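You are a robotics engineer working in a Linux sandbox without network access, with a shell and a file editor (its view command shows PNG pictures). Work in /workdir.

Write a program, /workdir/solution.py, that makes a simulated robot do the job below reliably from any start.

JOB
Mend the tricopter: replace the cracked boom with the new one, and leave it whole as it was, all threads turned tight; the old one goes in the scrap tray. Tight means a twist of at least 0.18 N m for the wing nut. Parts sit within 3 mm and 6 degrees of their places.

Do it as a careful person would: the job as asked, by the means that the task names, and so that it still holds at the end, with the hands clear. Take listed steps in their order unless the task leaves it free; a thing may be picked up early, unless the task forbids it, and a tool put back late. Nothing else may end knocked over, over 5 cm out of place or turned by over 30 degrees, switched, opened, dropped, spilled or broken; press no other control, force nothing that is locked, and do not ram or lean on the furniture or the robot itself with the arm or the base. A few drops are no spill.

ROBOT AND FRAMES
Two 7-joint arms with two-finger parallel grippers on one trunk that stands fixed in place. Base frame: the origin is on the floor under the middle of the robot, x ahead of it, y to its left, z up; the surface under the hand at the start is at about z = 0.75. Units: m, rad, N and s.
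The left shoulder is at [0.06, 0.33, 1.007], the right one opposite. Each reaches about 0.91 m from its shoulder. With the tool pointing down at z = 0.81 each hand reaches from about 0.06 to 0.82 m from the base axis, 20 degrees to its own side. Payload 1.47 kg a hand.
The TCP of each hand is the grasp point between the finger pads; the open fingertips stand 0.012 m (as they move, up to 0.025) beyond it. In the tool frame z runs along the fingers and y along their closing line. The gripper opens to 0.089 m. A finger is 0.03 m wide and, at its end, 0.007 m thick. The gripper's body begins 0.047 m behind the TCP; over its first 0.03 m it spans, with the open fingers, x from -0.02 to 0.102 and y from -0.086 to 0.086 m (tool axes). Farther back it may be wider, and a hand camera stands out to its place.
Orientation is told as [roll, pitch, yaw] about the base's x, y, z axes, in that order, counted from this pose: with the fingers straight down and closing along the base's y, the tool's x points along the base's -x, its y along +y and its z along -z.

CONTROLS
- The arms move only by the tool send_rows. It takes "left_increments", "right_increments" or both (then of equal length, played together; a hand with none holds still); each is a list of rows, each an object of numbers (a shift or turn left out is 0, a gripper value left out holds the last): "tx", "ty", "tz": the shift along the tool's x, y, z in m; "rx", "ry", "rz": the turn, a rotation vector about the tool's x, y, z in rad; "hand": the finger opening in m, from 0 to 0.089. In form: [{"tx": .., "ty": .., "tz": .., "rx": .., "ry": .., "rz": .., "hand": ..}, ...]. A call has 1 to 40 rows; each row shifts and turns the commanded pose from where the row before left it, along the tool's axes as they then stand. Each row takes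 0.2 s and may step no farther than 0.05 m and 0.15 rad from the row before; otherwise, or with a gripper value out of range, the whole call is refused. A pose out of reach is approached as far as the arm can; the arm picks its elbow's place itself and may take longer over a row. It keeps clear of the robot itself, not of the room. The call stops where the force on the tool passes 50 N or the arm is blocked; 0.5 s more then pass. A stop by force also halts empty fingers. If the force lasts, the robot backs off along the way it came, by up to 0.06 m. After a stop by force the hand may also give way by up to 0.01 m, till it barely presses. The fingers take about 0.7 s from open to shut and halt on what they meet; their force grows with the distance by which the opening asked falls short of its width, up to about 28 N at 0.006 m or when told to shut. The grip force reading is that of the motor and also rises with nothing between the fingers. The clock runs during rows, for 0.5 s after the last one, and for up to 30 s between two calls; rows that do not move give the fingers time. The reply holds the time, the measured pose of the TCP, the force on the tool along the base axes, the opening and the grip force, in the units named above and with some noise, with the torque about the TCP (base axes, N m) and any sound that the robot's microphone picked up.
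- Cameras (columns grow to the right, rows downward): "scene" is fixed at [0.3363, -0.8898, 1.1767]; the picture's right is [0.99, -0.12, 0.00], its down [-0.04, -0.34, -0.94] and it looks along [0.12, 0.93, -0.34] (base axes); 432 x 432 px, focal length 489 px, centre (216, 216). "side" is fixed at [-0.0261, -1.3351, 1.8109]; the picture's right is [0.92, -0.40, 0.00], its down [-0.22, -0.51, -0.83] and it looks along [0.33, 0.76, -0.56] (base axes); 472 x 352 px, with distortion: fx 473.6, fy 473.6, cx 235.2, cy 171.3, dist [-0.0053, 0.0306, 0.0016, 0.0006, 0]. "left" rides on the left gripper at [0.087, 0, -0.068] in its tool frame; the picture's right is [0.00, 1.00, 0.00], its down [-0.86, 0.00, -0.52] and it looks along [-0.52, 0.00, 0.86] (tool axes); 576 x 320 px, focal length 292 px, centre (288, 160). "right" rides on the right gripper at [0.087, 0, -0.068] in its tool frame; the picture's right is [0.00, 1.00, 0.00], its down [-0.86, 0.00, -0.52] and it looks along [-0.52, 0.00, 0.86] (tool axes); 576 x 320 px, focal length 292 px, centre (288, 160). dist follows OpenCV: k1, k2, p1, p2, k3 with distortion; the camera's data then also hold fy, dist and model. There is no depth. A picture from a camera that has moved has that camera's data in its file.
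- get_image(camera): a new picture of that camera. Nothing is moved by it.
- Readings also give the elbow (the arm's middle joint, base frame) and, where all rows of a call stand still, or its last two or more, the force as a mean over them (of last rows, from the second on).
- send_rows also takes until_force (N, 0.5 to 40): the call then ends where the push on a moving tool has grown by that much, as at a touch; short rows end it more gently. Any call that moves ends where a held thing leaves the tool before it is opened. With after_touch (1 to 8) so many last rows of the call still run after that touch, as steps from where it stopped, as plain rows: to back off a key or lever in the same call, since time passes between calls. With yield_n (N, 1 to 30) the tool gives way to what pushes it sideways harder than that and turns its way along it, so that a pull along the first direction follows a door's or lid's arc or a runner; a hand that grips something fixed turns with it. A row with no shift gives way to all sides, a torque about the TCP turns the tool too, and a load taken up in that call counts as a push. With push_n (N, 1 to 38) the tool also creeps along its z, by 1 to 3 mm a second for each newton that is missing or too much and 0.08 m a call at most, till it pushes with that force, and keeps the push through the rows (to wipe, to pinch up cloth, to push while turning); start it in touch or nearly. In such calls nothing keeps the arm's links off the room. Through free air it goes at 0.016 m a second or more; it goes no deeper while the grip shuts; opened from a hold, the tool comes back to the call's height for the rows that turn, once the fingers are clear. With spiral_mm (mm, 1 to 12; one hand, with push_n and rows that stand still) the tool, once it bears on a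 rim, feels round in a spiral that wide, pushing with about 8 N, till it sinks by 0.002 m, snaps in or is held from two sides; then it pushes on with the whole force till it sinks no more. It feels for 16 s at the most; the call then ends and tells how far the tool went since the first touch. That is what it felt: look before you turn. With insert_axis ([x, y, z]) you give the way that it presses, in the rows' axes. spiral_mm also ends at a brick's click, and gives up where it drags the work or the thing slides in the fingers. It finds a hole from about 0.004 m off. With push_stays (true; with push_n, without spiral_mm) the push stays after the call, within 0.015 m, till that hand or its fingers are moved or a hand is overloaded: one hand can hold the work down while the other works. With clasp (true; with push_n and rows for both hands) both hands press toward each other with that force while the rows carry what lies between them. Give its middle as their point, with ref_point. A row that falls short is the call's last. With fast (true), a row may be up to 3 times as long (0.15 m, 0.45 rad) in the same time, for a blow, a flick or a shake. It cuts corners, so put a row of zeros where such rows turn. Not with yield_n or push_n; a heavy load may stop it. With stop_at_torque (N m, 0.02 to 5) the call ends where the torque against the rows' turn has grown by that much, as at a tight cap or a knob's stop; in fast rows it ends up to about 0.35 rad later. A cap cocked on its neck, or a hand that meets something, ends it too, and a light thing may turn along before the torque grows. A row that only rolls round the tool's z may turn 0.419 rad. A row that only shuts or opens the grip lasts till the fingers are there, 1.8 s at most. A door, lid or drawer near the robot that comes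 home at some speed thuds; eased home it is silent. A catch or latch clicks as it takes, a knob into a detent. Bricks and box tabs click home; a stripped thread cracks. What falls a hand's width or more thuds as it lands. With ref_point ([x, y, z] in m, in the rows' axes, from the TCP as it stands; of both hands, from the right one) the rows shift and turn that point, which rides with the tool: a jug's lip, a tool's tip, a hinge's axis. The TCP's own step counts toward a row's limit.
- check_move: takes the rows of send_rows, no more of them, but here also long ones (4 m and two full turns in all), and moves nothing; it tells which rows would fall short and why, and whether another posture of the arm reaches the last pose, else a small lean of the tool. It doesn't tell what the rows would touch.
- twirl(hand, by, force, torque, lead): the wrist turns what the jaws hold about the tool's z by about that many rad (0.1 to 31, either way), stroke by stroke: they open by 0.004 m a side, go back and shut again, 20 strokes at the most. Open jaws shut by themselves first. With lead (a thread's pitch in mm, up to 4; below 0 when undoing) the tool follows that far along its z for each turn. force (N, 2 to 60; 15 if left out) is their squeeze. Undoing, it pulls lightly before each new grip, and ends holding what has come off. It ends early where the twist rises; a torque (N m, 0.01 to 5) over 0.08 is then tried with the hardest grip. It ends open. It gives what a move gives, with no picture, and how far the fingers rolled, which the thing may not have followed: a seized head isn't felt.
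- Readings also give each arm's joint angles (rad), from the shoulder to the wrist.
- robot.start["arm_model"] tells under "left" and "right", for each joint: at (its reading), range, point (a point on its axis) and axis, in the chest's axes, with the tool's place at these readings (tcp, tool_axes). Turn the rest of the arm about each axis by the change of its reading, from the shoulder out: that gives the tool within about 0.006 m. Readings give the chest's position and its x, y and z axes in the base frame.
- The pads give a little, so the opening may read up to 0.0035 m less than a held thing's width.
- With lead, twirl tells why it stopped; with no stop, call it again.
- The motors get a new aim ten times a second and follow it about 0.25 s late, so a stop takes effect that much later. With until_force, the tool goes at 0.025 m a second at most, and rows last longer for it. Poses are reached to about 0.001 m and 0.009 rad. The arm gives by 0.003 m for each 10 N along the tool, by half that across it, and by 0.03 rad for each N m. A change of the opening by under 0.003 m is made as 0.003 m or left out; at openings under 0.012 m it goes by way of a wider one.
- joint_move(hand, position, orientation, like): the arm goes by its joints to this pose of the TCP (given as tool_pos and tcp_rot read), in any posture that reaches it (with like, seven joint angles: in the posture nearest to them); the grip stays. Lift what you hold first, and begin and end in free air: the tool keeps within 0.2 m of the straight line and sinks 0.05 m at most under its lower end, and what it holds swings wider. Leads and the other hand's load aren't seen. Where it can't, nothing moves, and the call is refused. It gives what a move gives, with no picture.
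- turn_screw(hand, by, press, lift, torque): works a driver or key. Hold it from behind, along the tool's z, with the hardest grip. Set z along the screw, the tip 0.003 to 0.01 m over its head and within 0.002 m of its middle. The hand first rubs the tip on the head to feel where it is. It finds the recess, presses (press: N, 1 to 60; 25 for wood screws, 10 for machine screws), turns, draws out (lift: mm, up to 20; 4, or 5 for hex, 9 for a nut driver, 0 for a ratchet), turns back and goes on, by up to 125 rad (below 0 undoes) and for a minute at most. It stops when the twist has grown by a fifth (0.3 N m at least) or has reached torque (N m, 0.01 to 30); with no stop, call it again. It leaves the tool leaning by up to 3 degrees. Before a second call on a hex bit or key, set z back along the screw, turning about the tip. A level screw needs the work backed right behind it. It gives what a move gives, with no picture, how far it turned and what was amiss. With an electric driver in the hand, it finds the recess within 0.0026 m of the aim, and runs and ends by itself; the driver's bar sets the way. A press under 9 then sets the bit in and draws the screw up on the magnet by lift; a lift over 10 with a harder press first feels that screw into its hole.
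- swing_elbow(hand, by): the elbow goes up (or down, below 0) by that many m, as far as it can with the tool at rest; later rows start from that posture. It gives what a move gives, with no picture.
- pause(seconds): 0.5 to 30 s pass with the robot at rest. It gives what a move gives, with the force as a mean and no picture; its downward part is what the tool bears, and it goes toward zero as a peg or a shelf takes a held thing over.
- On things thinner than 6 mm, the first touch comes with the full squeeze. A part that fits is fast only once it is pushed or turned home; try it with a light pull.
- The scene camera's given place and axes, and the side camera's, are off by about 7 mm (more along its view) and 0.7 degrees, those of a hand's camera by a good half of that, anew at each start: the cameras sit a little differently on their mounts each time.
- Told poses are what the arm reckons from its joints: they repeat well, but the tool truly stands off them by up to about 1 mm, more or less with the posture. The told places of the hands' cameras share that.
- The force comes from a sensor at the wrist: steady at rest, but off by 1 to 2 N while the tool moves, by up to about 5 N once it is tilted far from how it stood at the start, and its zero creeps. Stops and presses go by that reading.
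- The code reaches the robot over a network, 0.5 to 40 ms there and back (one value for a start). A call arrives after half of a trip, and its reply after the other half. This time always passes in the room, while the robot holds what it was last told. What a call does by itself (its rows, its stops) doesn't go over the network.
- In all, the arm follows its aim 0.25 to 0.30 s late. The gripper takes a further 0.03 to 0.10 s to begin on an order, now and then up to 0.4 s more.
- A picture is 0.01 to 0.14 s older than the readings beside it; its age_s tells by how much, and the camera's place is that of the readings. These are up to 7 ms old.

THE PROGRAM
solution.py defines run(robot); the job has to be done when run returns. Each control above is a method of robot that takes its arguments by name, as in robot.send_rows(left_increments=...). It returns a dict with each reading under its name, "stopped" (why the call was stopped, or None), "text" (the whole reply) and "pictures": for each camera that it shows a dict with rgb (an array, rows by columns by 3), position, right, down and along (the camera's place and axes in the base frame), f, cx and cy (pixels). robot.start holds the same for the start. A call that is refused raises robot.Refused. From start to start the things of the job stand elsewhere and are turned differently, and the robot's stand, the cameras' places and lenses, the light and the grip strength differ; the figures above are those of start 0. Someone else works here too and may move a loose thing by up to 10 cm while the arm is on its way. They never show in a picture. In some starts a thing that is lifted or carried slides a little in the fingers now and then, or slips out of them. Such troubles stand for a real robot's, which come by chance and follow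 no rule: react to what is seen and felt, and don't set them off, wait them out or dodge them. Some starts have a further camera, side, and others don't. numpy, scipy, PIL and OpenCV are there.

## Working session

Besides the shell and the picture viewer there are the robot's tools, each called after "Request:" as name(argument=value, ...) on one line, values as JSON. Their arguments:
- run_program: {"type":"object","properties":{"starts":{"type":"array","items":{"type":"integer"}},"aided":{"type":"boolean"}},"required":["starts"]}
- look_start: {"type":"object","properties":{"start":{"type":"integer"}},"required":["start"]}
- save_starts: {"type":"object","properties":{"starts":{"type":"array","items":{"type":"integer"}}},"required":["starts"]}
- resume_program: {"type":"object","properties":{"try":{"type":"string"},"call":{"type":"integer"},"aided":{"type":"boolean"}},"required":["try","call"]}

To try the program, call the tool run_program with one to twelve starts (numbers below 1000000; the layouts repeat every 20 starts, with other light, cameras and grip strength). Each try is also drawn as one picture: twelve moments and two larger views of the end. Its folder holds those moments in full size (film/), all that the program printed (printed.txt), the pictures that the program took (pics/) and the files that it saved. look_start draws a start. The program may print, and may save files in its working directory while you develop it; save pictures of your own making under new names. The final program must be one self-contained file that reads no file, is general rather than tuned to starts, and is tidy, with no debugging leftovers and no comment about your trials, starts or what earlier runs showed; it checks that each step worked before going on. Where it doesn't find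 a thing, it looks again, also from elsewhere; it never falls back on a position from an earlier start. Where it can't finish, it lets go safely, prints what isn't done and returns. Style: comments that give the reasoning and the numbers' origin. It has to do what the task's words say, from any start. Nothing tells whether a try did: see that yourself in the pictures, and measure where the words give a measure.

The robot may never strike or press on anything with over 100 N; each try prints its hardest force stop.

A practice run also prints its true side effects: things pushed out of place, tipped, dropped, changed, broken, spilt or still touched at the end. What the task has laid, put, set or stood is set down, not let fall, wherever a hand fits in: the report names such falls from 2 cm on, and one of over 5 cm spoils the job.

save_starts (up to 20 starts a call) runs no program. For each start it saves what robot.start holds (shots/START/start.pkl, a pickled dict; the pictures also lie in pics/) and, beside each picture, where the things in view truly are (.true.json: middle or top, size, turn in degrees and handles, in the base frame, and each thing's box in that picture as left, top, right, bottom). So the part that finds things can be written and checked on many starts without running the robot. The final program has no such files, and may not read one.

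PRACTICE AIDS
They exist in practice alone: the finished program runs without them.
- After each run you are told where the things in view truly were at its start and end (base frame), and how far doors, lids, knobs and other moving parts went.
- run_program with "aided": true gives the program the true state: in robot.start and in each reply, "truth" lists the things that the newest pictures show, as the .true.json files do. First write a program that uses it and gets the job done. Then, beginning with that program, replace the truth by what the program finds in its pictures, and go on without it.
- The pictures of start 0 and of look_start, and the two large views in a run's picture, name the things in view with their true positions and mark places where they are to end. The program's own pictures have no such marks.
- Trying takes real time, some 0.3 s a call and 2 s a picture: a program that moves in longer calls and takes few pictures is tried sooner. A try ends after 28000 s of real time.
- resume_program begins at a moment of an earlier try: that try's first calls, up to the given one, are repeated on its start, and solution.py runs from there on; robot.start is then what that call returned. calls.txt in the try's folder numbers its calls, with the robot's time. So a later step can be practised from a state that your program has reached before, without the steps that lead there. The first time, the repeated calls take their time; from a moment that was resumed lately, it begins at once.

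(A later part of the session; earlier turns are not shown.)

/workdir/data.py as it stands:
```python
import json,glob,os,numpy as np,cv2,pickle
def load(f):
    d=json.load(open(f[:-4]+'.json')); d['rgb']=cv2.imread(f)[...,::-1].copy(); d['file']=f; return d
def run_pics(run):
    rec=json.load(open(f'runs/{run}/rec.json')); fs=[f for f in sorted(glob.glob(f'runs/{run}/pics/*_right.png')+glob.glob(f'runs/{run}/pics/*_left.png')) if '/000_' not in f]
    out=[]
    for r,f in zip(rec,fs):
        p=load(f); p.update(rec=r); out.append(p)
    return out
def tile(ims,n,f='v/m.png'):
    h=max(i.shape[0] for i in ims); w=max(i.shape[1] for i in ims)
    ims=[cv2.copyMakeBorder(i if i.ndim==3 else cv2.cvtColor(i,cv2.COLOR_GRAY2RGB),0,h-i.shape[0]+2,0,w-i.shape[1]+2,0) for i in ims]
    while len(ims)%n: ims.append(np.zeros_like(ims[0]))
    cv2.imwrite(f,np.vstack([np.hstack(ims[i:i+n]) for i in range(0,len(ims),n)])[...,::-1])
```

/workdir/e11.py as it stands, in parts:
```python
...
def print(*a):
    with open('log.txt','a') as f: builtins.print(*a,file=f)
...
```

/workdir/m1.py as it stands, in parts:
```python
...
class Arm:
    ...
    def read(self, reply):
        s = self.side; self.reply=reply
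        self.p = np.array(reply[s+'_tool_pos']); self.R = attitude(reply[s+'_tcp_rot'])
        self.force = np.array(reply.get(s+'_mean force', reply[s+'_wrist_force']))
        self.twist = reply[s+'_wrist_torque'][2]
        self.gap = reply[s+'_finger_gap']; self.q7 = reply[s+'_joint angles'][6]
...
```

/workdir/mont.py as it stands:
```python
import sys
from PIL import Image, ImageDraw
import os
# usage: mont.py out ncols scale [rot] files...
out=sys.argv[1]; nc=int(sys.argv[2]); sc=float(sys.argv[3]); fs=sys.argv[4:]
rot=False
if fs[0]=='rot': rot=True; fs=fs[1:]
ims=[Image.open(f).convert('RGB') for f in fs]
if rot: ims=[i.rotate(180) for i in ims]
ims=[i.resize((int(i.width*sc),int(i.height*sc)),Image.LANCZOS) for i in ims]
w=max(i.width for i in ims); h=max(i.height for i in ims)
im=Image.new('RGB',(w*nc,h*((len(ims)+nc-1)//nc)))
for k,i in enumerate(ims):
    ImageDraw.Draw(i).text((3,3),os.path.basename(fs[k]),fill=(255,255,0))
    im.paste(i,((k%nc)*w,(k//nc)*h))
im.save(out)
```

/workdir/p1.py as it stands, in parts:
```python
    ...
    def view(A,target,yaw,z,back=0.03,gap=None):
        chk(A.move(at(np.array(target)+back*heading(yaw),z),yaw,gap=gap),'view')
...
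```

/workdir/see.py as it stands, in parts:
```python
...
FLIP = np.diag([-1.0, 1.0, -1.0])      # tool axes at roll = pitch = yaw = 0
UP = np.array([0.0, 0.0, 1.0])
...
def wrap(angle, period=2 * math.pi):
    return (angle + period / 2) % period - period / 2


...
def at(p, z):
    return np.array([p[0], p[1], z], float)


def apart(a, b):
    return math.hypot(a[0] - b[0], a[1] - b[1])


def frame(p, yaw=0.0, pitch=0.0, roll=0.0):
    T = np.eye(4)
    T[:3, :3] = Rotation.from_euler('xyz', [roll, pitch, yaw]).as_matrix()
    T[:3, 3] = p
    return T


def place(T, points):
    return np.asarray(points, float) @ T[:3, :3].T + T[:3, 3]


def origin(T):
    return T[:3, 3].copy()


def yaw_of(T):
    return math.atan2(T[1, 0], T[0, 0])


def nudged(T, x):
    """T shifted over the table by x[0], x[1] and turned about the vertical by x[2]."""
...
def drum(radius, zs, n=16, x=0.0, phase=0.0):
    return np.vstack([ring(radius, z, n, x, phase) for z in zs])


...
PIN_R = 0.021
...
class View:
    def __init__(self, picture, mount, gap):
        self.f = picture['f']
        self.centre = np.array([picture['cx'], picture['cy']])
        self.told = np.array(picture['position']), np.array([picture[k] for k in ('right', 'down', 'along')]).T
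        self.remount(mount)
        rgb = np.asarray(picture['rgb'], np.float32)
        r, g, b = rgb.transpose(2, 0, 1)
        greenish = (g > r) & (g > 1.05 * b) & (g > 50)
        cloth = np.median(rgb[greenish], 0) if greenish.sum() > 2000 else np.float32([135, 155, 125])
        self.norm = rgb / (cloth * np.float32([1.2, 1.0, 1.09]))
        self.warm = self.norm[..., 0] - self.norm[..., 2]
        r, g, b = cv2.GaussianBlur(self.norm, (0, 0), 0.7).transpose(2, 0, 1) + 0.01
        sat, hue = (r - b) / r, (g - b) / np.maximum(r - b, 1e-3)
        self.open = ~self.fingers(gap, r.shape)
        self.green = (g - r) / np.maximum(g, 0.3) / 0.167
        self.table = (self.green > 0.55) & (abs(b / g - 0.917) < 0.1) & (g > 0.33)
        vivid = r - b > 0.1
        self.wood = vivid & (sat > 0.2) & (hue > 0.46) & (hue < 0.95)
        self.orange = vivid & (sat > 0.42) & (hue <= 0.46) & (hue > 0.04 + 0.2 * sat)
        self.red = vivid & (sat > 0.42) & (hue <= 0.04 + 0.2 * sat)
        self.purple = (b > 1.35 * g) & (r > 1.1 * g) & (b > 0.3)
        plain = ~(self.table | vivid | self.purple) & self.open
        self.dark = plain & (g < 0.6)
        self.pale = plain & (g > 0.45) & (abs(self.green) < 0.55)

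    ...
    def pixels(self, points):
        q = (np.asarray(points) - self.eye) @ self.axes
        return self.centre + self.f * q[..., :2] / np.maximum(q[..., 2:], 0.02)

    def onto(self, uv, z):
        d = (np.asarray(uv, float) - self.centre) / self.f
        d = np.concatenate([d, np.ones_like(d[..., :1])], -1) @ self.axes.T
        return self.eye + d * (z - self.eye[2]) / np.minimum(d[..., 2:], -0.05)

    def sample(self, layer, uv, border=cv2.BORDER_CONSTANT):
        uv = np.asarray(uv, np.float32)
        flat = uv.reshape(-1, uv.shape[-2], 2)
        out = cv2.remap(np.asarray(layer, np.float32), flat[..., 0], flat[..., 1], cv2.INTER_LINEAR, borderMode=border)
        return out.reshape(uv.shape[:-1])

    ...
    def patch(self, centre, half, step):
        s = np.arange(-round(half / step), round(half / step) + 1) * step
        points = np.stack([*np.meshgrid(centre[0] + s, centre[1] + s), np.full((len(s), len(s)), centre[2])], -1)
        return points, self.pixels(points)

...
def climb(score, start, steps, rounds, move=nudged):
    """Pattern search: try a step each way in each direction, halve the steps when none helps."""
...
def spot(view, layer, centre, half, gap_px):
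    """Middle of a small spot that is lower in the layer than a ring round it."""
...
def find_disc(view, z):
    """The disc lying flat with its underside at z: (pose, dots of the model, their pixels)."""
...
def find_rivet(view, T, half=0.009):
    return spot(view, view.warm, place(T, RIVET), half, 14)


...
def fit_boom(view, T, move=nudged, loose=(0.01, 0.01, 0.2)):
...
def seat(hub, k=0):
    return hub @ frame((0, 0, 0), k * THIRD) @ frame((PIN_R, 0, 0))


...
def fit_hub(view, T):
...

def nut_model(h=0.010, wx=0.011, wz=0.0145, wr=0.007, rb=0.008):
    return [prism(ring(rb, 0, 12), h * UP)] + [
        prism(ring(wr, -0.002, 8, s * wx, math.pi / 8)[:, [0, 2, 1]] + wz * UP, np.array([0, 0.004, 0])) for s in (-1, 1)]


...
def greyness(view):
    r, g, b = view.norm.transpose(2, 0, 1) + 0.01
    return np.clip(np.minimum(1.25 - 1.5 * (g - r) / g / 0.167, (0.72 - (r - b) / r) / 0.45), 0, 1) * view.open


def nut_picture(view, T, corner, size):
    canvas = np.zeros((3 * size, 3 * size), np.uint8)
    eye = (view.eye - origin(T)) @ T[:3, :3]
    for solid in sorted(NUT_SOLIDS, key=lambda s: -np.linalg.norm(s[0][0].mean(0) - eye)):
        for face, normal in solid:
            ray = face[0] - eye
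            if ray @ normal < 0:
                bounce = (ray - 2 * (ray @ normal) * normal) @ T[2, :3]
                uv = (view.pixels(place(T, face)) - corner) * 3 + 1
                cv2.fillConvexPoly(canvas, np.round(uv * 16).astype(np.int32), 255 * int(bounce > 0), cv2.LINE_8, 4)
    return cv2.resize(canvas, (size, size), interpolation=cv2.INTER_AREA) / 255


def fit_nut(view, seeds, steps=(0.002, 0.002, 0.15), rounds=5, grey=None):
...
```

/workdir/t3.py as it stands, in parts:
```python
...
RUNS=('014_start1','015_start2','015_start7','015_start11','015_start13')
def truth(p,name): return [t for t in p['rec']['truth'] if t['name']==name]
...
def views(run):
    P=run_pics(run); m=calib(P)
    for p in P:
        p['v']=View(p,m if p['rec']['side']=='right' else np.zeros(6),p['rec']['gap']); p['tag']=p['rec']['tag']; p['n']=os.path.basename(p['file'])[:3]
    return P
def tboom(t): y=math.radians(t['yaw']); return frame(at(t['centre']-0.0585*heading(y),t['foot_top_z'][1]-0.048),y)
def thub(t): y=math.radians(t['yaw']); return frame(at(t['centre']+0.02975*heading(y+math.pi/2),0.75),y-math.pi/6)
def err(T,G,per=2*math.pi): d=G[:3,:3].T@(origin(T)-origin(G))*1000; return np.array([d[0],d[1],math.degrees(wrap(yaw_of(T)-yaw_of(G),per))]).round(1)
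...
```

View /workdir/v/m.png

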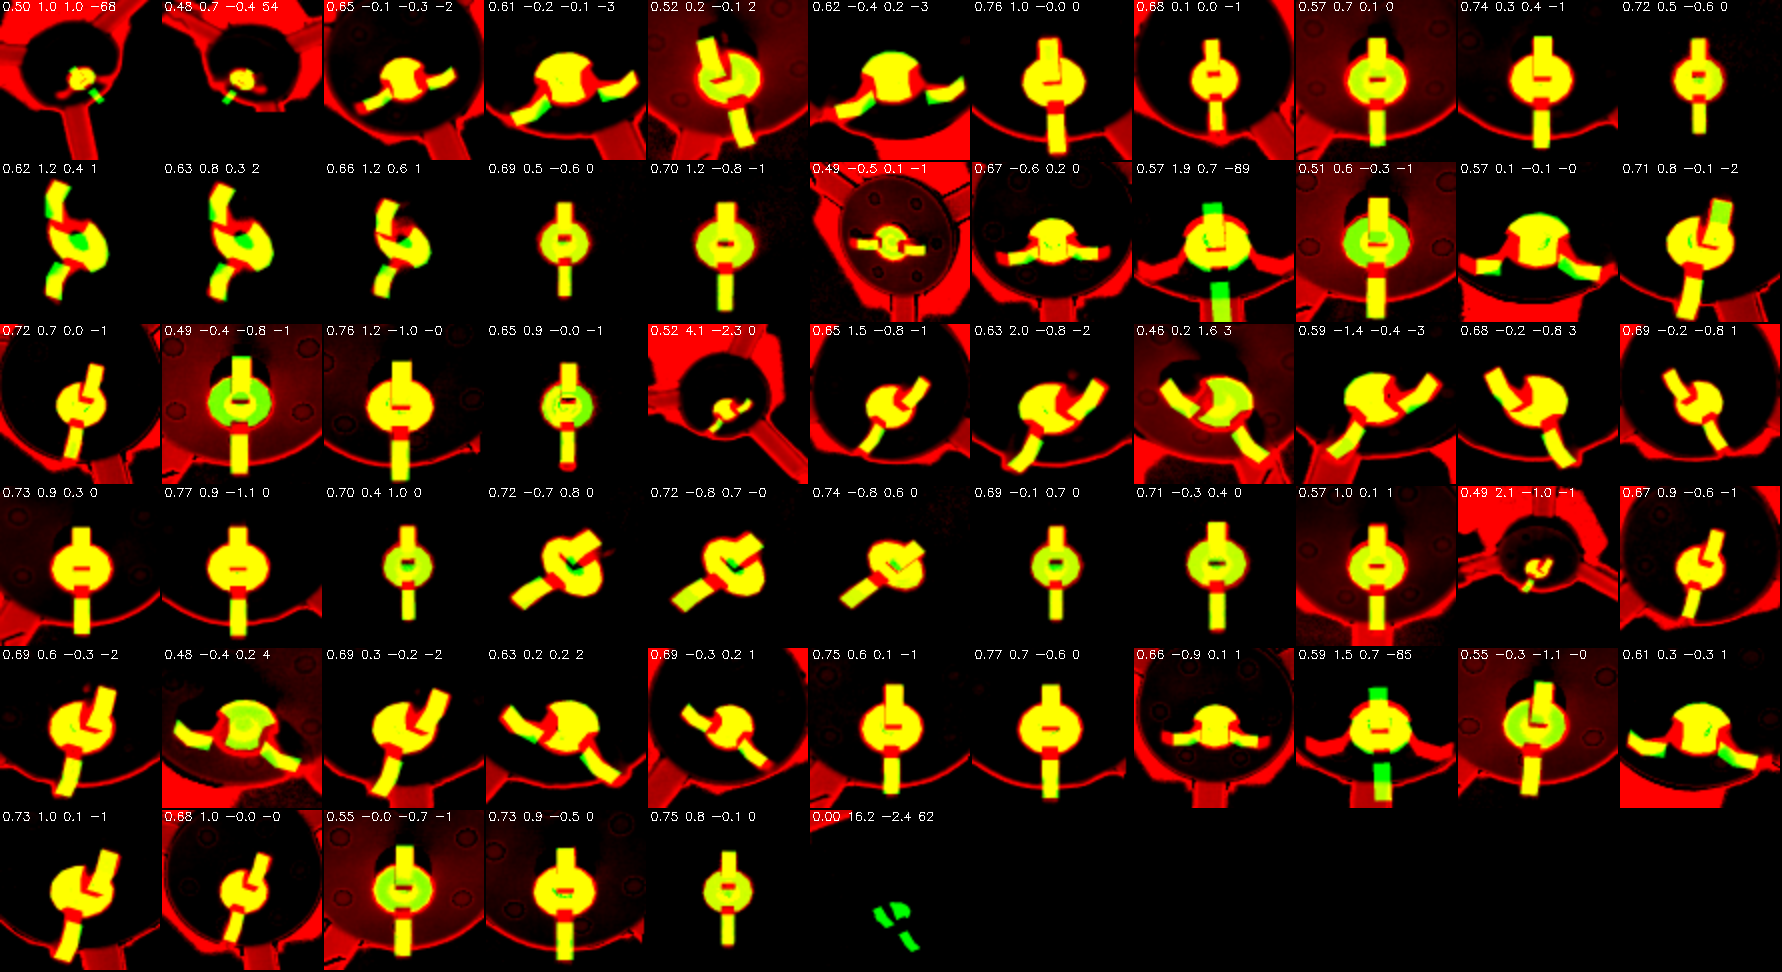

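```bash
cd /workdir && python3 - <<'E'
s=open('see.py').read()
s=s.replace("""                bounce = (ray - 2 * (ray @ normal) * normal) @ T[2, :3]
""","""                bounce = (ray - 2 * (ray @ normal) * normal) @ T[2, :3]
                bounce += normal[0] * face[0, 0] < -0.003 and T[2, 2] > 0.9
""")
s=s.replace("""    return np.clip(np.minimum(1.25 - 1.5 * (g - r) / g / 0.167, (0.72 - (r - b) / r) / 0.45), 0, 1) * view.open""",
"""    grey = np.clip(np.minimum(1.25 - 1.5 * (g - r) / g / 0.167, (0.68 - (r - b) / r) / 0.4), 0, 1)
    return np.maximum(grey, view.glare) * view.open""")
s=s.replace("""        self.warm = self.norm""","""        self.glare = np.clip((rgb.min(2) - 205) / 30, 0, 1)
        self.warm = self.norm""")
open('see.py','w').write(s)
E
cat > t5.py <<'E'
from t3 import *
import see
from scipy.optimize import minimize
D=[]
for run in RUNS:
    for p in views(run):
        t=truth(p,'wing nut'); v=p['v']
        if not t or p['tag'] not in('cal','nut','pnut','slot','end','left'): continue
        t=t[0]; uv=v.pixels(np.array(t['centre'])); u,w=uv.round().astype(int)
        if not(40<u<536 and 40<w<280): continue
        z=0.78 if t['centre'][2]>0.78 else 0.75
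        if abs(t['foot_top_z'][0]-z)>0.0011: continue
        G=frame(at(t['centre'],z),math.radians(t['yaw'])); g=greyness(v)
        q,T=fit_nut(v,[G],grey=g)
        if q>0.4: D.append([v,g,G,T,np.array([u-40,w-40]),g[w-40:w+40,u-40:u+40]])
def tot(x):
    see.NUT_SOLIDS=nut_model(*(x/1000)); s=0
    for v,g,G,T,c,seen in D:
        d=cv2.GaussianBlur(nut_picture(v,T,c,80),(0,0),0.8); s+=(d*(2*seen-d)).sum()
    return s
x=np.array([10,11,14.5,7,8.])
for it in range(5):
    _,x=climb(tot,x,[0.5]*5,3,lambda a,b:a+b); see.NUT_SOLIDS=nut_model(*(x/1000)); E=[]
    for d in D:
        v,g,G=d[:3]; q,T=fit_nut(v,[d[3]],(0.0005,0.0005,0.03),3,grey=g); d[3]=T
        dd=origin(T)-origin(G); out=origin(G)-v.eye; out[2]=0; out/=np.linalg.norm(out)
        E.append([dd@out*1000,dd@np.cross(UP,out)*1000,math.degrees(wrap(yaw_of(T)-yaw_of(G),math.pi)),q,G[2,3]])
    E=np.array(E); print(x,_)
    for z in(0.78,0.75): print('  ',np.mean(E[E[:,4]==z],0),E[E[:,4]==z].std(0))
E
python3 t5.py; python3 mont.py v/m2.png 3 1 runs/009_start0/pics/{293,299,314}_right.png
```

```text
[10.625 12.75  15.375  6.     8.625] 42275.515085236264
   [ 0.1665 -0.1005 -0.2646  0.8256  0.78  ] [0.5462 0.4774 0.6115 0.0592 0.    ]
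   [-0.0744  0.1376 -0.0691  0.8417  0.75  ] [0.737  0.5452 0.4093 0.03   0.    ]
[10.875 12.75  15.375  5.75   8.625] 42991.04294597434
   [ 0.1134 -0.0948 -0.2751  0.8292  0.78  ] [0.5153 0.4713 0.5724 0.0593 0.    ]
   [-0.1447  0.1304 -0.1611  0.8437  0.75  ] [0.7797 0.5512 0.4885 0.0273 0.    ]
[10.875 12.75  15.375  5.75   8.625] 43073.23119517912
   [ 0.1163 -0.1095 -0.2961  0.8296  0.78  ] [0.512  0.4645 0.5835 0.0597 0.    ]
   [-0.1447  0.1304 -0.1611  0.8437  0.75  ] [0.7797 0.5512 0.4885 0.0273 0.    ]
[10.875 12.75  15.375  5.75   8.625] 43074.94826676418
   [ 0.1163 -0.1095 -0.2961  0.8296  0.78  ] [0.512  0.4645 0.5835 0.0597 0.    ]
   [-0.1447  0.1304 -0.1611  0.8437  0.75  ] [0.7797 0.5512 0.4885 0.0273 0.    ]
[10.875 12.75  15.375  5.75   8.625] 43074.94826676418
   [ 0.1163 -0.1095 -0.2961  0.8296  0.78  ] [0.512  0.4645 0.5835 0.0597 0.    ]
   [-0.1447  0.1304 -0.1611  0.8437  0.75  ] [0.7797 0.5512 0.4885 0.0273 0.    ]
```

View /workdir/v/m2.png

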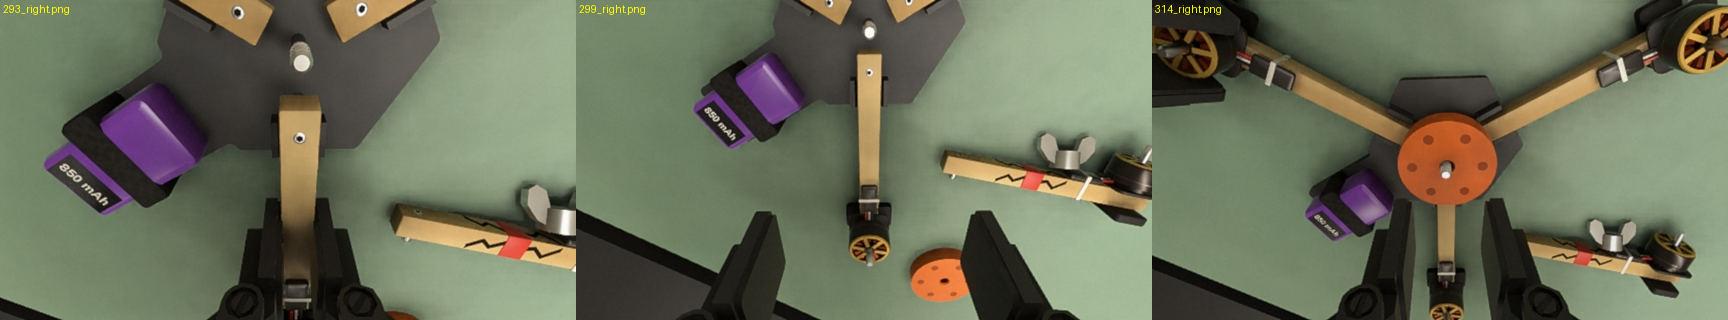

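```bash
cd /workdir && sed -i 's/def nut_model(h=0.010, wx=0.011, wz=0.0145, wr=0.007, rb=0.008)/def nut_model(h=0.0108, wx=0.0126, wz=0.0154, wr=0.0059, rb=0.0086)/' see.py && cat > t6.py <<'E'
from t3 import *
import see
for run in RUNS[:3]:
    print(run); out={}
    for p in views(run):
        t=truth(p,'tricopter hub'); v=p['v']
        if not t or p['rec']['side']=='left': continue
        G=thub(t[0]); uv=v.pixels(origin(G))
        if not(40<uv[0]<536 and 0<uv[1]<280): continue
        T,n=fit_hub(v,nudged(G,[0.001,-0.001,0.02]))
        s=f"{p['n']} {p['tag']:6s} n={n:3d} {err(T,G)}"
        if not any(apart(d['centre'],origin(G))<0.01 for d in truth(p,'clamp disc')):
            for k in range(3):
                r=find_rivet(v,seat(T,k),0.007)
                s+=' -' if r is None else ' '+str(((v.onto(r,0.768)-origin(seat(T,k)))@T[:3,:3]*1000)[:2].round(1))
        else:
            d=find_disc(v,0.768)
            if d: s+=' disc '+str(err(d[0],T,math.pi/3))
        if p['tag'] in('cal','nut','slot','disc','carry','touch','end','boom'): print(s)
import pickle
S=pickle.load(open('shots/0/start.pkl','rb')); print([j['range'] for j in S['arm_model']['right']['joints']] if 'joints' in S['arm_model']['right'] else S['arm_model']['right'])
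E
python3 t6.py
```

```text
014_start1
011 cal    n= 50 [ 0.9 -0.4 -0.1] disc [ -0.4   0.4 -30. ]
013 cal    n= 46 [ 1.  -0.4 -0.1] disc [-0.4  0.2 29.6]
015 cal    n= 60 [ 0.6 -0.7 -0. ] disc [-0.2  0.5 29.8]
018 cal    n= 77 [ 1.1 -0.1  0. ] disc [-0.3  0.2 29.7]
020 cal    n= 59 [-0.1 -0.5 -0. ] disc [  0.2   0.2 -29.8]
022 cal    n= 53 [ 0.7 -0.3  0. ] disc [-0.1  0.3 30. ]
026 nut    n= 60 [ 0.6 -0.2 -0.2] disc [-0.2  0.2 29.9]
035 nut    n= 52 [ 0.5 -0.   0.4] disc [-0.5  0.  29.9]
134 carry  n= 39 [ 1.   0.7 -0.5]
143 disc   n= 48 [ 0.8 -0.6 -0.4] disc [ -0.7   0.8 -29.5]
163 boom   n= 47 [ 0.3 -0.2 -0.4] [-0.1  0.5] - -
165 boom   n= 59 [ 0.2  0.  -0.6] [0.  0.6] - -
212 slot   n= 52 [-0.8 -0.7 -0.4] - [0.2 0.3] [0.9 0.4]
229 carry  n= 56 [-0.5 -0.4 -0.4] - - -
231 carry  n= 74 [-0.7 -0.4 -0.5] - - -
236 carry  n= 74 [-0.6 -0.4 -0.5] - - -
245 slot   n= 75 [-0.1 -0.2 -0.1] [-0.4  0.4] [-0.1  0.4] [0.6 0.7]
260 carry  n= 53 [ 0.8  0.2 -0.4]
279 carry  n= 53 [ 0.6 -0.3 -0.2] disc [-1.2 -0.2 29.9]
282 touch  n= 57 [ 0.6 -0.5 -0.3] disc [-0.5  0.1 28.6]
015_start2
010 cal    n= 48 [ 0.7 -0.9 -0.2] disc [-0.2  0.4 29.8]
012 cal    n= 35 [ 0.4 -1.2  1. ] disc [-0.1  0.7 28.4]
014 cal    n= 58 [ 0.9 -0.2 -0.4] disc [-0.5 -0.1 29.9]
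017 cal    n= 80 [ 0.7 -1.3 -0.3] disc [-0.3  0.6 29.6]
019 cal    n= 66 [ 0.2 -0.9 -0.5] disc [  0.3   0.7 -30. ]
021 cal    n= 62 [ 0.5 -0.9 -0.4] disc [ -0.1   0.4 -30. ]
024 nut    n= 61 [ 1.  -0.8 -0.2] disc [-0.5  0.  29.7]
033 nut    n= 49 [ 1.5 -0.2 -0.4] disc [ -0.5  -0.4 -29.9]
072 carry  n=  2 [ 0.8 -1.3  1.8]
082 disc   n= 56 [ 0.4 -1.3 -0. ] disc [ -1.4   0.5 -29.4]
100 boom   n= 49 [-0.3 -0.6  0.1] [0.2 0.5] - -
103 boom   n= 57 [-0.5 -0.7 -0. ] [0.1 0.6] - -
015_start7
010 cal    n= 53 [0.7 0.4 0.2] disc [-0.2 -0.4 29.7]
012 cal    n= 56 [0.3 0.9 0.1] disc [ 0.1 -0.4 29.9]
014 cal    n= 65 [ 0.9 -0.1  0.3] disc [-0.5  0.1 29.5]
017 cal    n= 70 [ 0.8 -0.3  0.1]
019 cal    n= 58 [0.  0.1 0.1] disc [  0.6   0.1 -29.7]
021 cal    n= 53 [-0.2 -0.1  0.2] disc [  0.6   0.2 -29.7]
025 nut    n= 57 [0.8 0.1 0.1] disc [-0.5 -0.3 29.7]
035 nut    n= 49 [ 1.2  0.3 -0.2] disc [-0.5 -0.3 29.7]
083 disc   n= 46 [ 1.7 -0.3  0.1] disc [ -0.8   0.3 -29.4]
100 boom   n= 34 [0.5 0.3 0.7] [0.2 0.4] - -
102 boom   n= 50 [ 0.5 -0.4  0.5] [-0.1  0.7] - [0.5 0.4]
150 slot   n= 44 [ 1.2 -0.6  0.2] - [-0.4  0.1] [0.4 0.4]
166 carry  n= 48 [ 0.4 -0.8 -0.1] - - -
168 carry  n= 63 [ 0.  -0.8 -0.1] - - [0.8 0.6]
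174 carry  n= 74 [ 0.1 -1.  -0.4] - - [0.7 0.9]
182 slot   n= 57 [ 1.  -0.7  0.3] [-0.1  0.2] [-0.4 -0.6] [ 0.1 -0.1]
196 carry  n= 49 [ 1.  -0.9  0.3]
218 carry  n= 56 [ 1.3 -0.7  0.2] disc [ -0.9   0.1 -29.2]
223 touch  n= 58 [ 0.8 -0.8  0.3] disc [ -0.5  -0.6 -28.2]
261 end    n= 52 [ 1.  -0.4 -0.1] disc [ -0.4  -0.5 -24.5]
{'at': [1.43815, -0.42761, -0.85591, 2.0724, -0.32638, 1.37043, -2.44538], 'range': [[-3.05433, 3.05433], [-2.02458, 2.05949], [-3.05433, 3.05433], [-0.05236, 3.15905], [-3.05433, 3.05433], [-1.65806, 3.10669], [-3.05433, 3.05433]], 'point': [[0.06, -0.33, 0.0], [0.06, -0.33, 0.0], [0.0439, -0.4504, 0.2666], [0.0874, -0.4246, 0.2809], [0.372, -0.219, 0.2846], [0.372, -0.219, 0.2846], [0.4304, -0.1703, 0.1876]], 'axis': [[0.0, 0.0, 1.0], [-0.9912, 0.1323, 0.0], [-0.0548, -0.411, 0.91], [-0.5588, 0.7679, 0.3131], [0.7519, 0.6284, -0.1992], [-0.6415, 0.7672, -0.0011], [0.0005, -0.001, -1.0]], 'slides': [False, False, False, False, False, False, False], 'tcp': [0.4304, -0.1705, 0.0378], 'tool_axes': [[-1.0, -0.0001, -0.0005], [-0.0001, 1.0, -0.001], [0.0005, -0.001, -1.0]]}
```

```bash
cd /workdir && cat > t6.py <<'E'
from t3 import *
import see
ims=[]
for run in RUNS:
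    for p in views(run):
        t=truth(p,'tricopter hub'); v=p['v']
        if not t or p['rec']['side']=='left' or p['tag'] not in('slot','boom','carry'): continue
        G=thub(t[0]); uv=v.pixels(origin(G))
        if not(40<uv[0]<536 and 0<uv[1]<280): continue
        if any(apart(d['centre'],origin(G))<0.01 for d in truth(p,'clamp disc')): continue
        pts,uv=v.patch(at(origin(G),0.768),0.035,0.00025)
        im=cv2.remap(p['rgb'],uv[...,0].astype('f'),uv[...,1].astype('f'),cv2.INTER_CUBIC)
        w=v.sample(v.warm,uv); w=np.clip(w*400,0,255).astype(np.uint8)
        cv2.putText(im,run[4:]+' '+p['n']+p['tag'],(2,10),0,0.35,(255,255,0)); ims+=[im,w]
tile(ims[:24],6)
E
python3 t6.py
```

```text
(no output)
```

View /workdir/v/m.png

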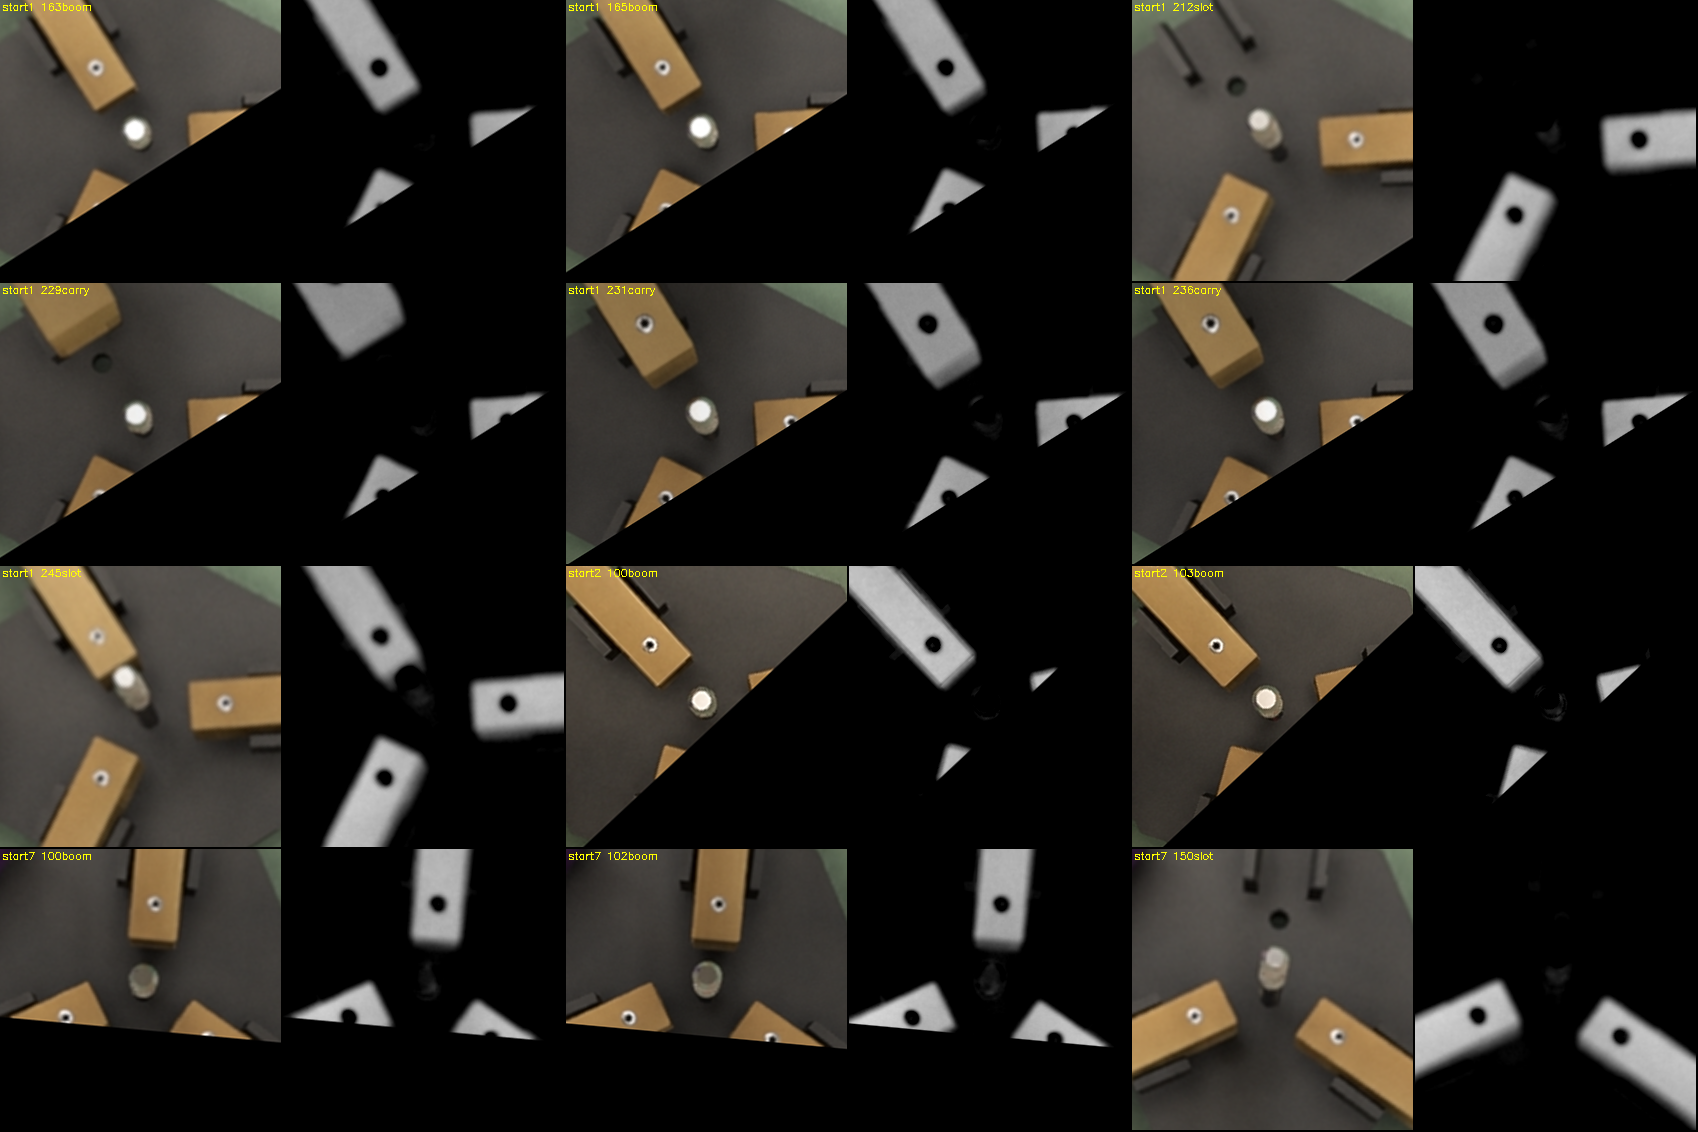

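```bash
cd /workdir && cat > t7.py <<'E'
from t3 import *
import see
def shifted(T,x):
    g=frame((0.051,0,0.012)); return T@g@frame(x[:3],x[4],x[3])@np.linalg.inv(g)
for run in RUNS:
    print(run); P=views(run); ref=None
    for p in P:
        v=p['v']; r=p['rec']
        tool=np.eye(4); tool[:3,:3]=np.array(r['R'])@FLIP; tool[:3,3]=r['p']
        h=truth(p,'tricopter hub')
        if h and p['tag'] in('slot','carry') and r['side']=='right':
            G=thub(h[0]); T,n=fit_hub(v,G); s=spot(v,v.norm[...,0],place(T,(PIN_R,0,0.006)),0.007,14)
            if s is not None and n>20: print('    hole',p['n'],((v.onto(s,0.756)-origin(seat(T)))@T[:3,:3]*1000)[:2].round(1))
        B=truth(p,'boom')+truth(p,'cracked boom')
        if not B or p['tag'] not in('boom','grip','lift','carry','down'): continue
        b=min(B,key=lambda b:apart(b['centre'],r['p']))
        if apart(b['centre'],r['p'])>0.02 or r['side']=='left': continue
        if p['tag']=='boom':
            G=tboom(b); T,rv,n=fit_boom(v,nudged(G,[0.002,0.001,0.02])); print(p['n'],'free',b['name'],rv,n,err(T,G))
        elif abs(r['gap']-0.012)<0.003:
            T0=tool@frame((-0.051,0,-0.029))
            T,rv,n=fit_boom(v,T0,shifted,(0.001,0.001,0.002,0.1,0.02))
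            rel=np.linalg.inv(tool)@T; e=Rotation.from_matrix(rel[:3,:3]).as_euler('xyz',degrees=True)
            tc=(np.array(b['centre'])-r['p'])@tool[:3,:3]*1000
            print(p['n'],p['tag'],b['name'],rv,n,'grip pt',(place(rel,(0.051,0,0.012))*1000).round(1),'pitch,yaw',e[1:].round(1),'| truth',b['tilt'],tc.round(1),'foot',round((b['foot_top_z'][0]-r['p'][2])*1000,1))
E
python3 t7.py
```

```text
014_start1
163 free cracked boom True 71 [ 0.1 -0.4 -0.1]
165 free cracked boom True 83 [ 0.1 -0.2 -0.1]
170 grip cracked boom True 70 grip pt [ -0.3   0.6 -13.7] pitch,yaw [-2.5 -0.1] | truth 0 [ 7.4  0.5 -5.2] foot -29.2
172 lift cracked boom True 78 grip pt [ -0.2   0.4 -16.4] pitch,yaw [-0.7 -0. ] | truth 0 [ 7.3  0.6 -4.8] foot -28.8
175 carry cracked boom True 80 grip pt [  0.5   0.  -13.2] pitch,yaw [ 0.8 -0.1] | truth 4 [ 8.1  0.2 -4.6] foot -32.6
178 down cracked boom True 79 grip pt [  0.4   0.2 -12.1] pitch,yaw [ 0.3 -0.2] | truth 4 [ 7.8 -0.2 -4.1] foot -32.1
    hole 212 [1.1 0.4]
215 free boom True 85 [ 0.1 -0.5 -0.1]
218 free boom True 98 [ 0.2 -0.6 -0.1]
224 grip boom True 81 grip pt [  0.    0.2 -13.6] pitch,yaw [-3.1 -0.3] | truth 0 [ 7.7  0.3 -5.3] foot -30.3
226 lift boom True 75 grip pt [  0.4   0.2 -16.3] pitch,yaw [-1.8 -0.2] | truth 0 [ 7.2  0.3 -4.8] foot -29.8
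    hole 229 [2.  0.7]
229 carry boom True 74 grip pt [  0.6   0.3 -16.7] pitch,yaw [-1.3 -0.2] | truth 1 [ 8.   0.4 -4.9] foot -29.9
231 carry boom True 76 grip pt [ -0.1   0.  -14.7] pitch,yaw [-2.1 -0.2] | truth 1 [ 7.8  0.5 -5.6] foot -29.6
232 grip boom True 75 grip pt [ -0.1   0.1 -15. ] pitch,yaw [-2.  -0.1] | truth 1 [ 7.8  0.5 -5.6] foot -29.6
234 lift boom True 75 grip pt [ -0.1   0.  -15.1] pitch,yaw [-1.9 -0.1] | truth 1 [ 7.7  0.6 -5.5] foot -30.5
236 carry boom True 76 grip pt [ -0.1   0.  -15. ] pitch,yaw [-2.  -0.2] | truth 1 [ 7.8  0.5 -5.5] foot -30.5
240 down boom True 66 grip pt [  0.1  -0.2 -13.2] pitch,yaw [-3.3 -0.1] | truth 1 [ 7.3 -0.  -5.2] foot -30.2
015_start2
100 free cracked boom True 77 [ 0.3  0.4 -0.3]
103 free cracked boom True 85 [ 0.1  0.3 -0.3]
109 grip cracked boom True 83 grip pt [  0.3   0.1 -15.8] pitch,yaw [-1.8 -0.5] | truth 0 [ 7.4 -0.3 -4.4] foot -28.4
111 lift cracked boom True 85 grip pt [ -0.1   0.2 -16.7] pitch,yaw [-1.  -0.3] | truth 0 [ 7.  -0.  -4.7] foot -28.7
115 carry cracked boom True 83 grip pt [ -0.2   0.2 -15.7] pitch,yaw [-2.2 -0.4] | truth 0 [ 7.3  0.2 -4. ] foot -29.0
118 down cracked boom True 83 grip pt [ -0.4   0.3 -15.3] pitch,yaw [-2.2 -0.4] | truth 0 [ 6.5  0.2 -4.1] foot -29.1
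015_start7
100 free cracked boom True 71 [0.8 0.5 0.2]
102 free cracked boom True 76 [ 0.7 -0.2  0.2]
106 grip cracked boom True 76 grip pt [ -0.3  -0.3 -12.9] pitch,yaw [-3.8 -0.2] | truth 0 [ 7.4  0.3 -5. ] foot -29.0
108 lift cracked boom True 81 grip pt [  0.5  -0.3 -16.4] pitch,yaw [-1.4 -0.1] | truth 0 [ 7.3 -0.2 -5.4] foot -29.4
111 carry cracked boom True 75 grip pt [  0.6   0.2 -14.7] pitch,yaw [-3.5 -0.2] | truth 0 [ 8.7 -0.4 -5.3] foot -29.3
114 down cracked boom True 75 grip pt [  0.1   0.  -13.2] pitch,yaw [-4.2 -0.2] | truth 0 [ 8.6 -0.4 -4.9] foot -28.9
    hole 150 [0.4 0.2]
153 free boom True 85 [1.2 0.7 0.1]
157 free boom True 96 [0.7 0.7 0.2]
161 grip boom True 74 grip pt [  0.1  -0.5 -15.1] pitch,yaw [-3.  -0.2] | truth 0 [ 7.8 -0.7 -5.8] foot -30.8
163 lift boom True 77 grip pt [  0.8  -0.3 -17.6] pitch,yaw [-1.8 -0.2] | truth 0 [ 7.9 -0.5 -6.4] foot -30.4
    hole 166 [0.5 0.2]
166 carry boom True 76 grip pt [  0.6  -0.4 -17.2] pitch,yaw [-1.8 -0.1] | truth 0 [ 8.4 -0.2 -6. ] foot -30.0
168 carry boom True 78 grip pt [  0.2  -0.4 -15.8] pitch,yaw [-2.2 -0.1] | truth 0 [ 7.5 -0.6 -5.7] foot -30.7
169 grip boom True 75 grip pt [  0.1  -0.5 -15.2] pitch,yaw [-2.6 -0.2] | truth 0 [ 7.5 -0.6 -5.7] foot -30.7
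171 lift boom True 76 grip pt [  0.2  -0.4 -15.6] pitch,yaw [-2.4 -0.1] | truth 0 [ 7.6 -0.4 -5.8] foot -30.8
174 carry boom True 77 grip pt [  0.1  -0.  -16.3] pitch,yaw [-2.2 -0.2] | truth 0 [ 8.2 -0.1 -5.8] foot -30.8
177 down boom True 73 grip pt [ -0.2  -0.3 -15. ] pitch,yaw [-2.5 -0.3] | truth 0 [ 7.8  0.1 -6.1] foot -30.1
015_start11
015_start13
104 free cracked boom True 71 [ 0.7 -0.7  0.1]
106 free cracked boom True 84 [ 0.9 -0.8  0.1]
111 grip cracked boom True 82 grip pt [  1.   -0.3 -16.8] pitch,yaw [-0.7 -0.1] | truth 0 [ 7.9  0.2 -5.5] foot -29.5
113 lift cracked boom True 84 grip pt [  1.2  -0.1 -17.5] pitch,yaw [-0.4 -0.2] | truth 0 [ 8.  -0.  -5.6] foot -29.6
116 carry cracked boom True 78 grip pt [  1.5  -0.5 -16.5] pitch,yaw [-1.6 -0.1] | truth 0 [ 8.6 -0.7 -6. ] foot -30.0
120 down cracked boom True 79 grip pt [  1.5  -0.2 -16.2] pitch,yaw [-1.7 -0.1] | truth 0 [ 8.6 -0.7 -5.8] foot -29.8
```

```bash
cd /workdir && cat > t8.py <<'E'
from t3 import *
import see
ALL=[p for run in RUNS for p in views(run)]
for rad,h in ((0.0505,0.006),(0.05,0.006),(0.0496,0.006),(0.05,0.005)):
    see.PLATE=drum(rad,(0,h),6,phase=math.pi/6); D=[];R=[];E=[]
    for p in ALL:
        t=truth(p,'tricopter hub'); v=p['v']
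        if not t or p['rec']['side']=='left' or p['tag']=='survey': continue
        G=thub(t[0]); uv=v.pixels(origin(G))
        if not(100<uv[0]<476 and 0<uv[1]<250): continue
        T,n=fit_hub(v,nudged(G,[0.001,-0.001,0.02]))
        if n<30: continue
        E.append([*err(T,G),n])
        if not any(apart(d['centre'],origin(G))<0.01 for d in truth(p,'clamp disc')):
            for k in range(3):
                r=find_rivet(v,seat(T,k),0.007)
                if r is not None and p['tag'] in('slot','boom'): R.append(((v.onto(r,0.768)-origin(seat(T,k)))@T[:3,:3]*1000)[:2])
        elif p['tag'] in('cal','nut'):
            d=find_disc(v,0.768)
            if d: D.append(err(d[0],T,math.pi/3)[:2])
    print(rad,h,'truth',np.mean(E,0).round(2),np.std(E,0).round(2),'disc',np.mean(D,0).round(2),np.std(D,0).round(2),'rivet',np.mean(R,0).round(2),np.std(R,0).round(2))
E
python3 t8.py; python3 lay.py 2>/dev/null | head -30
```

```text
0.0505 0.006 truth [ 0.49 -0.51 -0.12 57.55] [ 0.57  0.46  0.3  10.09] disc [-0.16  0.16] [0.29 0.32] rivet [0.1  0.39] [0.32 0.31]
0.05 0.006 truth [ 0.38 -0.29 -0.11 60.45] [ 0.44  0.44  0.28 11.71] disc [ 0.03 -0.01] [0.18 0.22] rivet [-0.04  0.01] [0.42 0.39]
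0.0496 0.006 truth [ 0.25 -0.1  -0.14 56.11] [ 0.49  0.54  0.25 13.64] disc [ 0.22 -0.15] [0.33 0.37] rivet [-0.08 -0.24] [0.64 0.51]
0.05 0.005 truth [ 0.42 -0.09 -0.14 56.57] [ 0.47  0.48  0.25 12.21] disc [ 0.14 -0.18] [0.2  0.27] rivet [-0.25 -0.17] [0.54 0.48]
 0 H[ 0.44  -0.042] phi-140 sp[ 0.51  -0.319] d-az=37 dH=0.29 | crL=0.53 trR=0.73 trL=0.59 trH=0.26 lf[0.85  0.128] dH=0.43 dS=0.44 dT=0.22
 1 H[ 0.679 -0.203] phi-129 sp[ 0.685 -0.387] d-az=-156 dH=0.18 | crL=0.82 trR=0.78 trL=0.65 trH=0.35
 2 H[ 0.504 -0.074] phi-137 sp[ 0.585 -0.264] d-az=128 dH=0.21 | crL=0.60 trR=0.75 trL=0.57 trH=0.28
 3 H[ 0.539 -0.161] phi-132 sp[ 0.641 -0.018] d-az=126 dH=0.18 | crL=0.70 trR=0.88 trL=0.68 trH=0.45
 4 H[ 0.561 -0.156] phi-174 sp[ 0.673 -0.412] d-az=121 dH=0.28 | crL=0.65 trR=0.65 trL=0.51 trH=0.28
 5 H[ 0.457 -0.039] phi-120 sp[ 0.591 -0.405] d-az=-131 dH=0.39 | crL=0.57 trR=0.74 trL=0.58 trH=0.26
 6 H[ 0.58  -0.247] phi-172 sp[ 0.695 -0.467] d-az=140 dH=0.25 | crL=0.74 trR=0.59 trL=0.50 trH=0.34 lf[ 0.903 -0.104] dH=0.31 dS=0.24 dT=0.43
 7 H[0.669 0.03 ] phi-90 sp[ 0.638 -0.307] d-az=-142 dH=0.34 | crL=0.72 trR=0.91 trL=0.68 trH=0.26
 8 H[ 0.579 -0.073] phi-93 sp[ 0.555 -0.423] d-az=16 dH=0.35 | crL=0.71 trR=0.75 trL=0.62 trH=0.22
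 9 H[0.465 0.   ] phi-63 sp[ 0.699 -0.203] d-az=-16 dH=0.31 | crL=0.60 trR=0.85 trL=0.61 trH=0.33
10 H[ 0.643 -0.208] phi-149 sp[ 0.597 -0.444] d-az=146 dH=0.24 | crL=0.77 trR=0.70 trL=0.63 trH=0.28
11 H[ 0.705 -0.089] phi-78 sp[ 0.521 -0.454] d-az=4 dH=0.41 | crL=0.83 trR=0.79 trL=0.62 trH=0.27
12 H[ 0.592 -0.067] phi-58 sp[ 0.379 -0.285] d-az=-29 dH=0.30 | crL=0.74 trR=0.64 trL=0.42 trH=0.28
13 H[ 0.427 -0.091] phi-140 sp[ 0.664 -0.027] d-az=130 dH=0.25 | crL=0.56 trR=0.78 trL=0.59 trH=0.36
14 H[ 0.601 -0.187] phi-152 sp[ 0.601 -0.395] d-az=-7 dH=0.21 | crL=0.73 trR=0.77 trL=0.60 trH=0.37
15 H[ 0.502 -0.115] phi-59 sp[ 0.681 -0.014] d-az=4 dH=0.21 | crL=0.70 trR=0.66 trL=0.44 trH=0.29
16 H[ 0.564 -0.024] phi-150 sp[ 0.399 -0.321] d-az=-22 dH=0.34 | crL=0.59 trR=0.78 trL=0.50 trH=0.29
17 H[ 0.508 -0.081] phi-95 sp[ 0.662 -0.209] d-az=34 dH=0.20 | crL=0.66 trR=0.71 trL=0.55 trH=0.25
18 H[0.593 0.049] phi162 sp[ 0.541 -0.334] d-az=-152 dH=0.39 | crL=0.52 trR=0.85 trL=0.55 trH=0.27
19 H[ 0.5   -0.203] phi-129 sp[ 0.65  -0.357] d-az=-32 dH=0.21 | crL=0.71 trR=0.68 trL=0.70 trH=0.25
[] {'cracked boom', 'wing nut', 'leaflet', 'scrap tray', 'receiver card', 'boom', 'clamp disc', 'tricopter hub', 'tri scrap'}
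```

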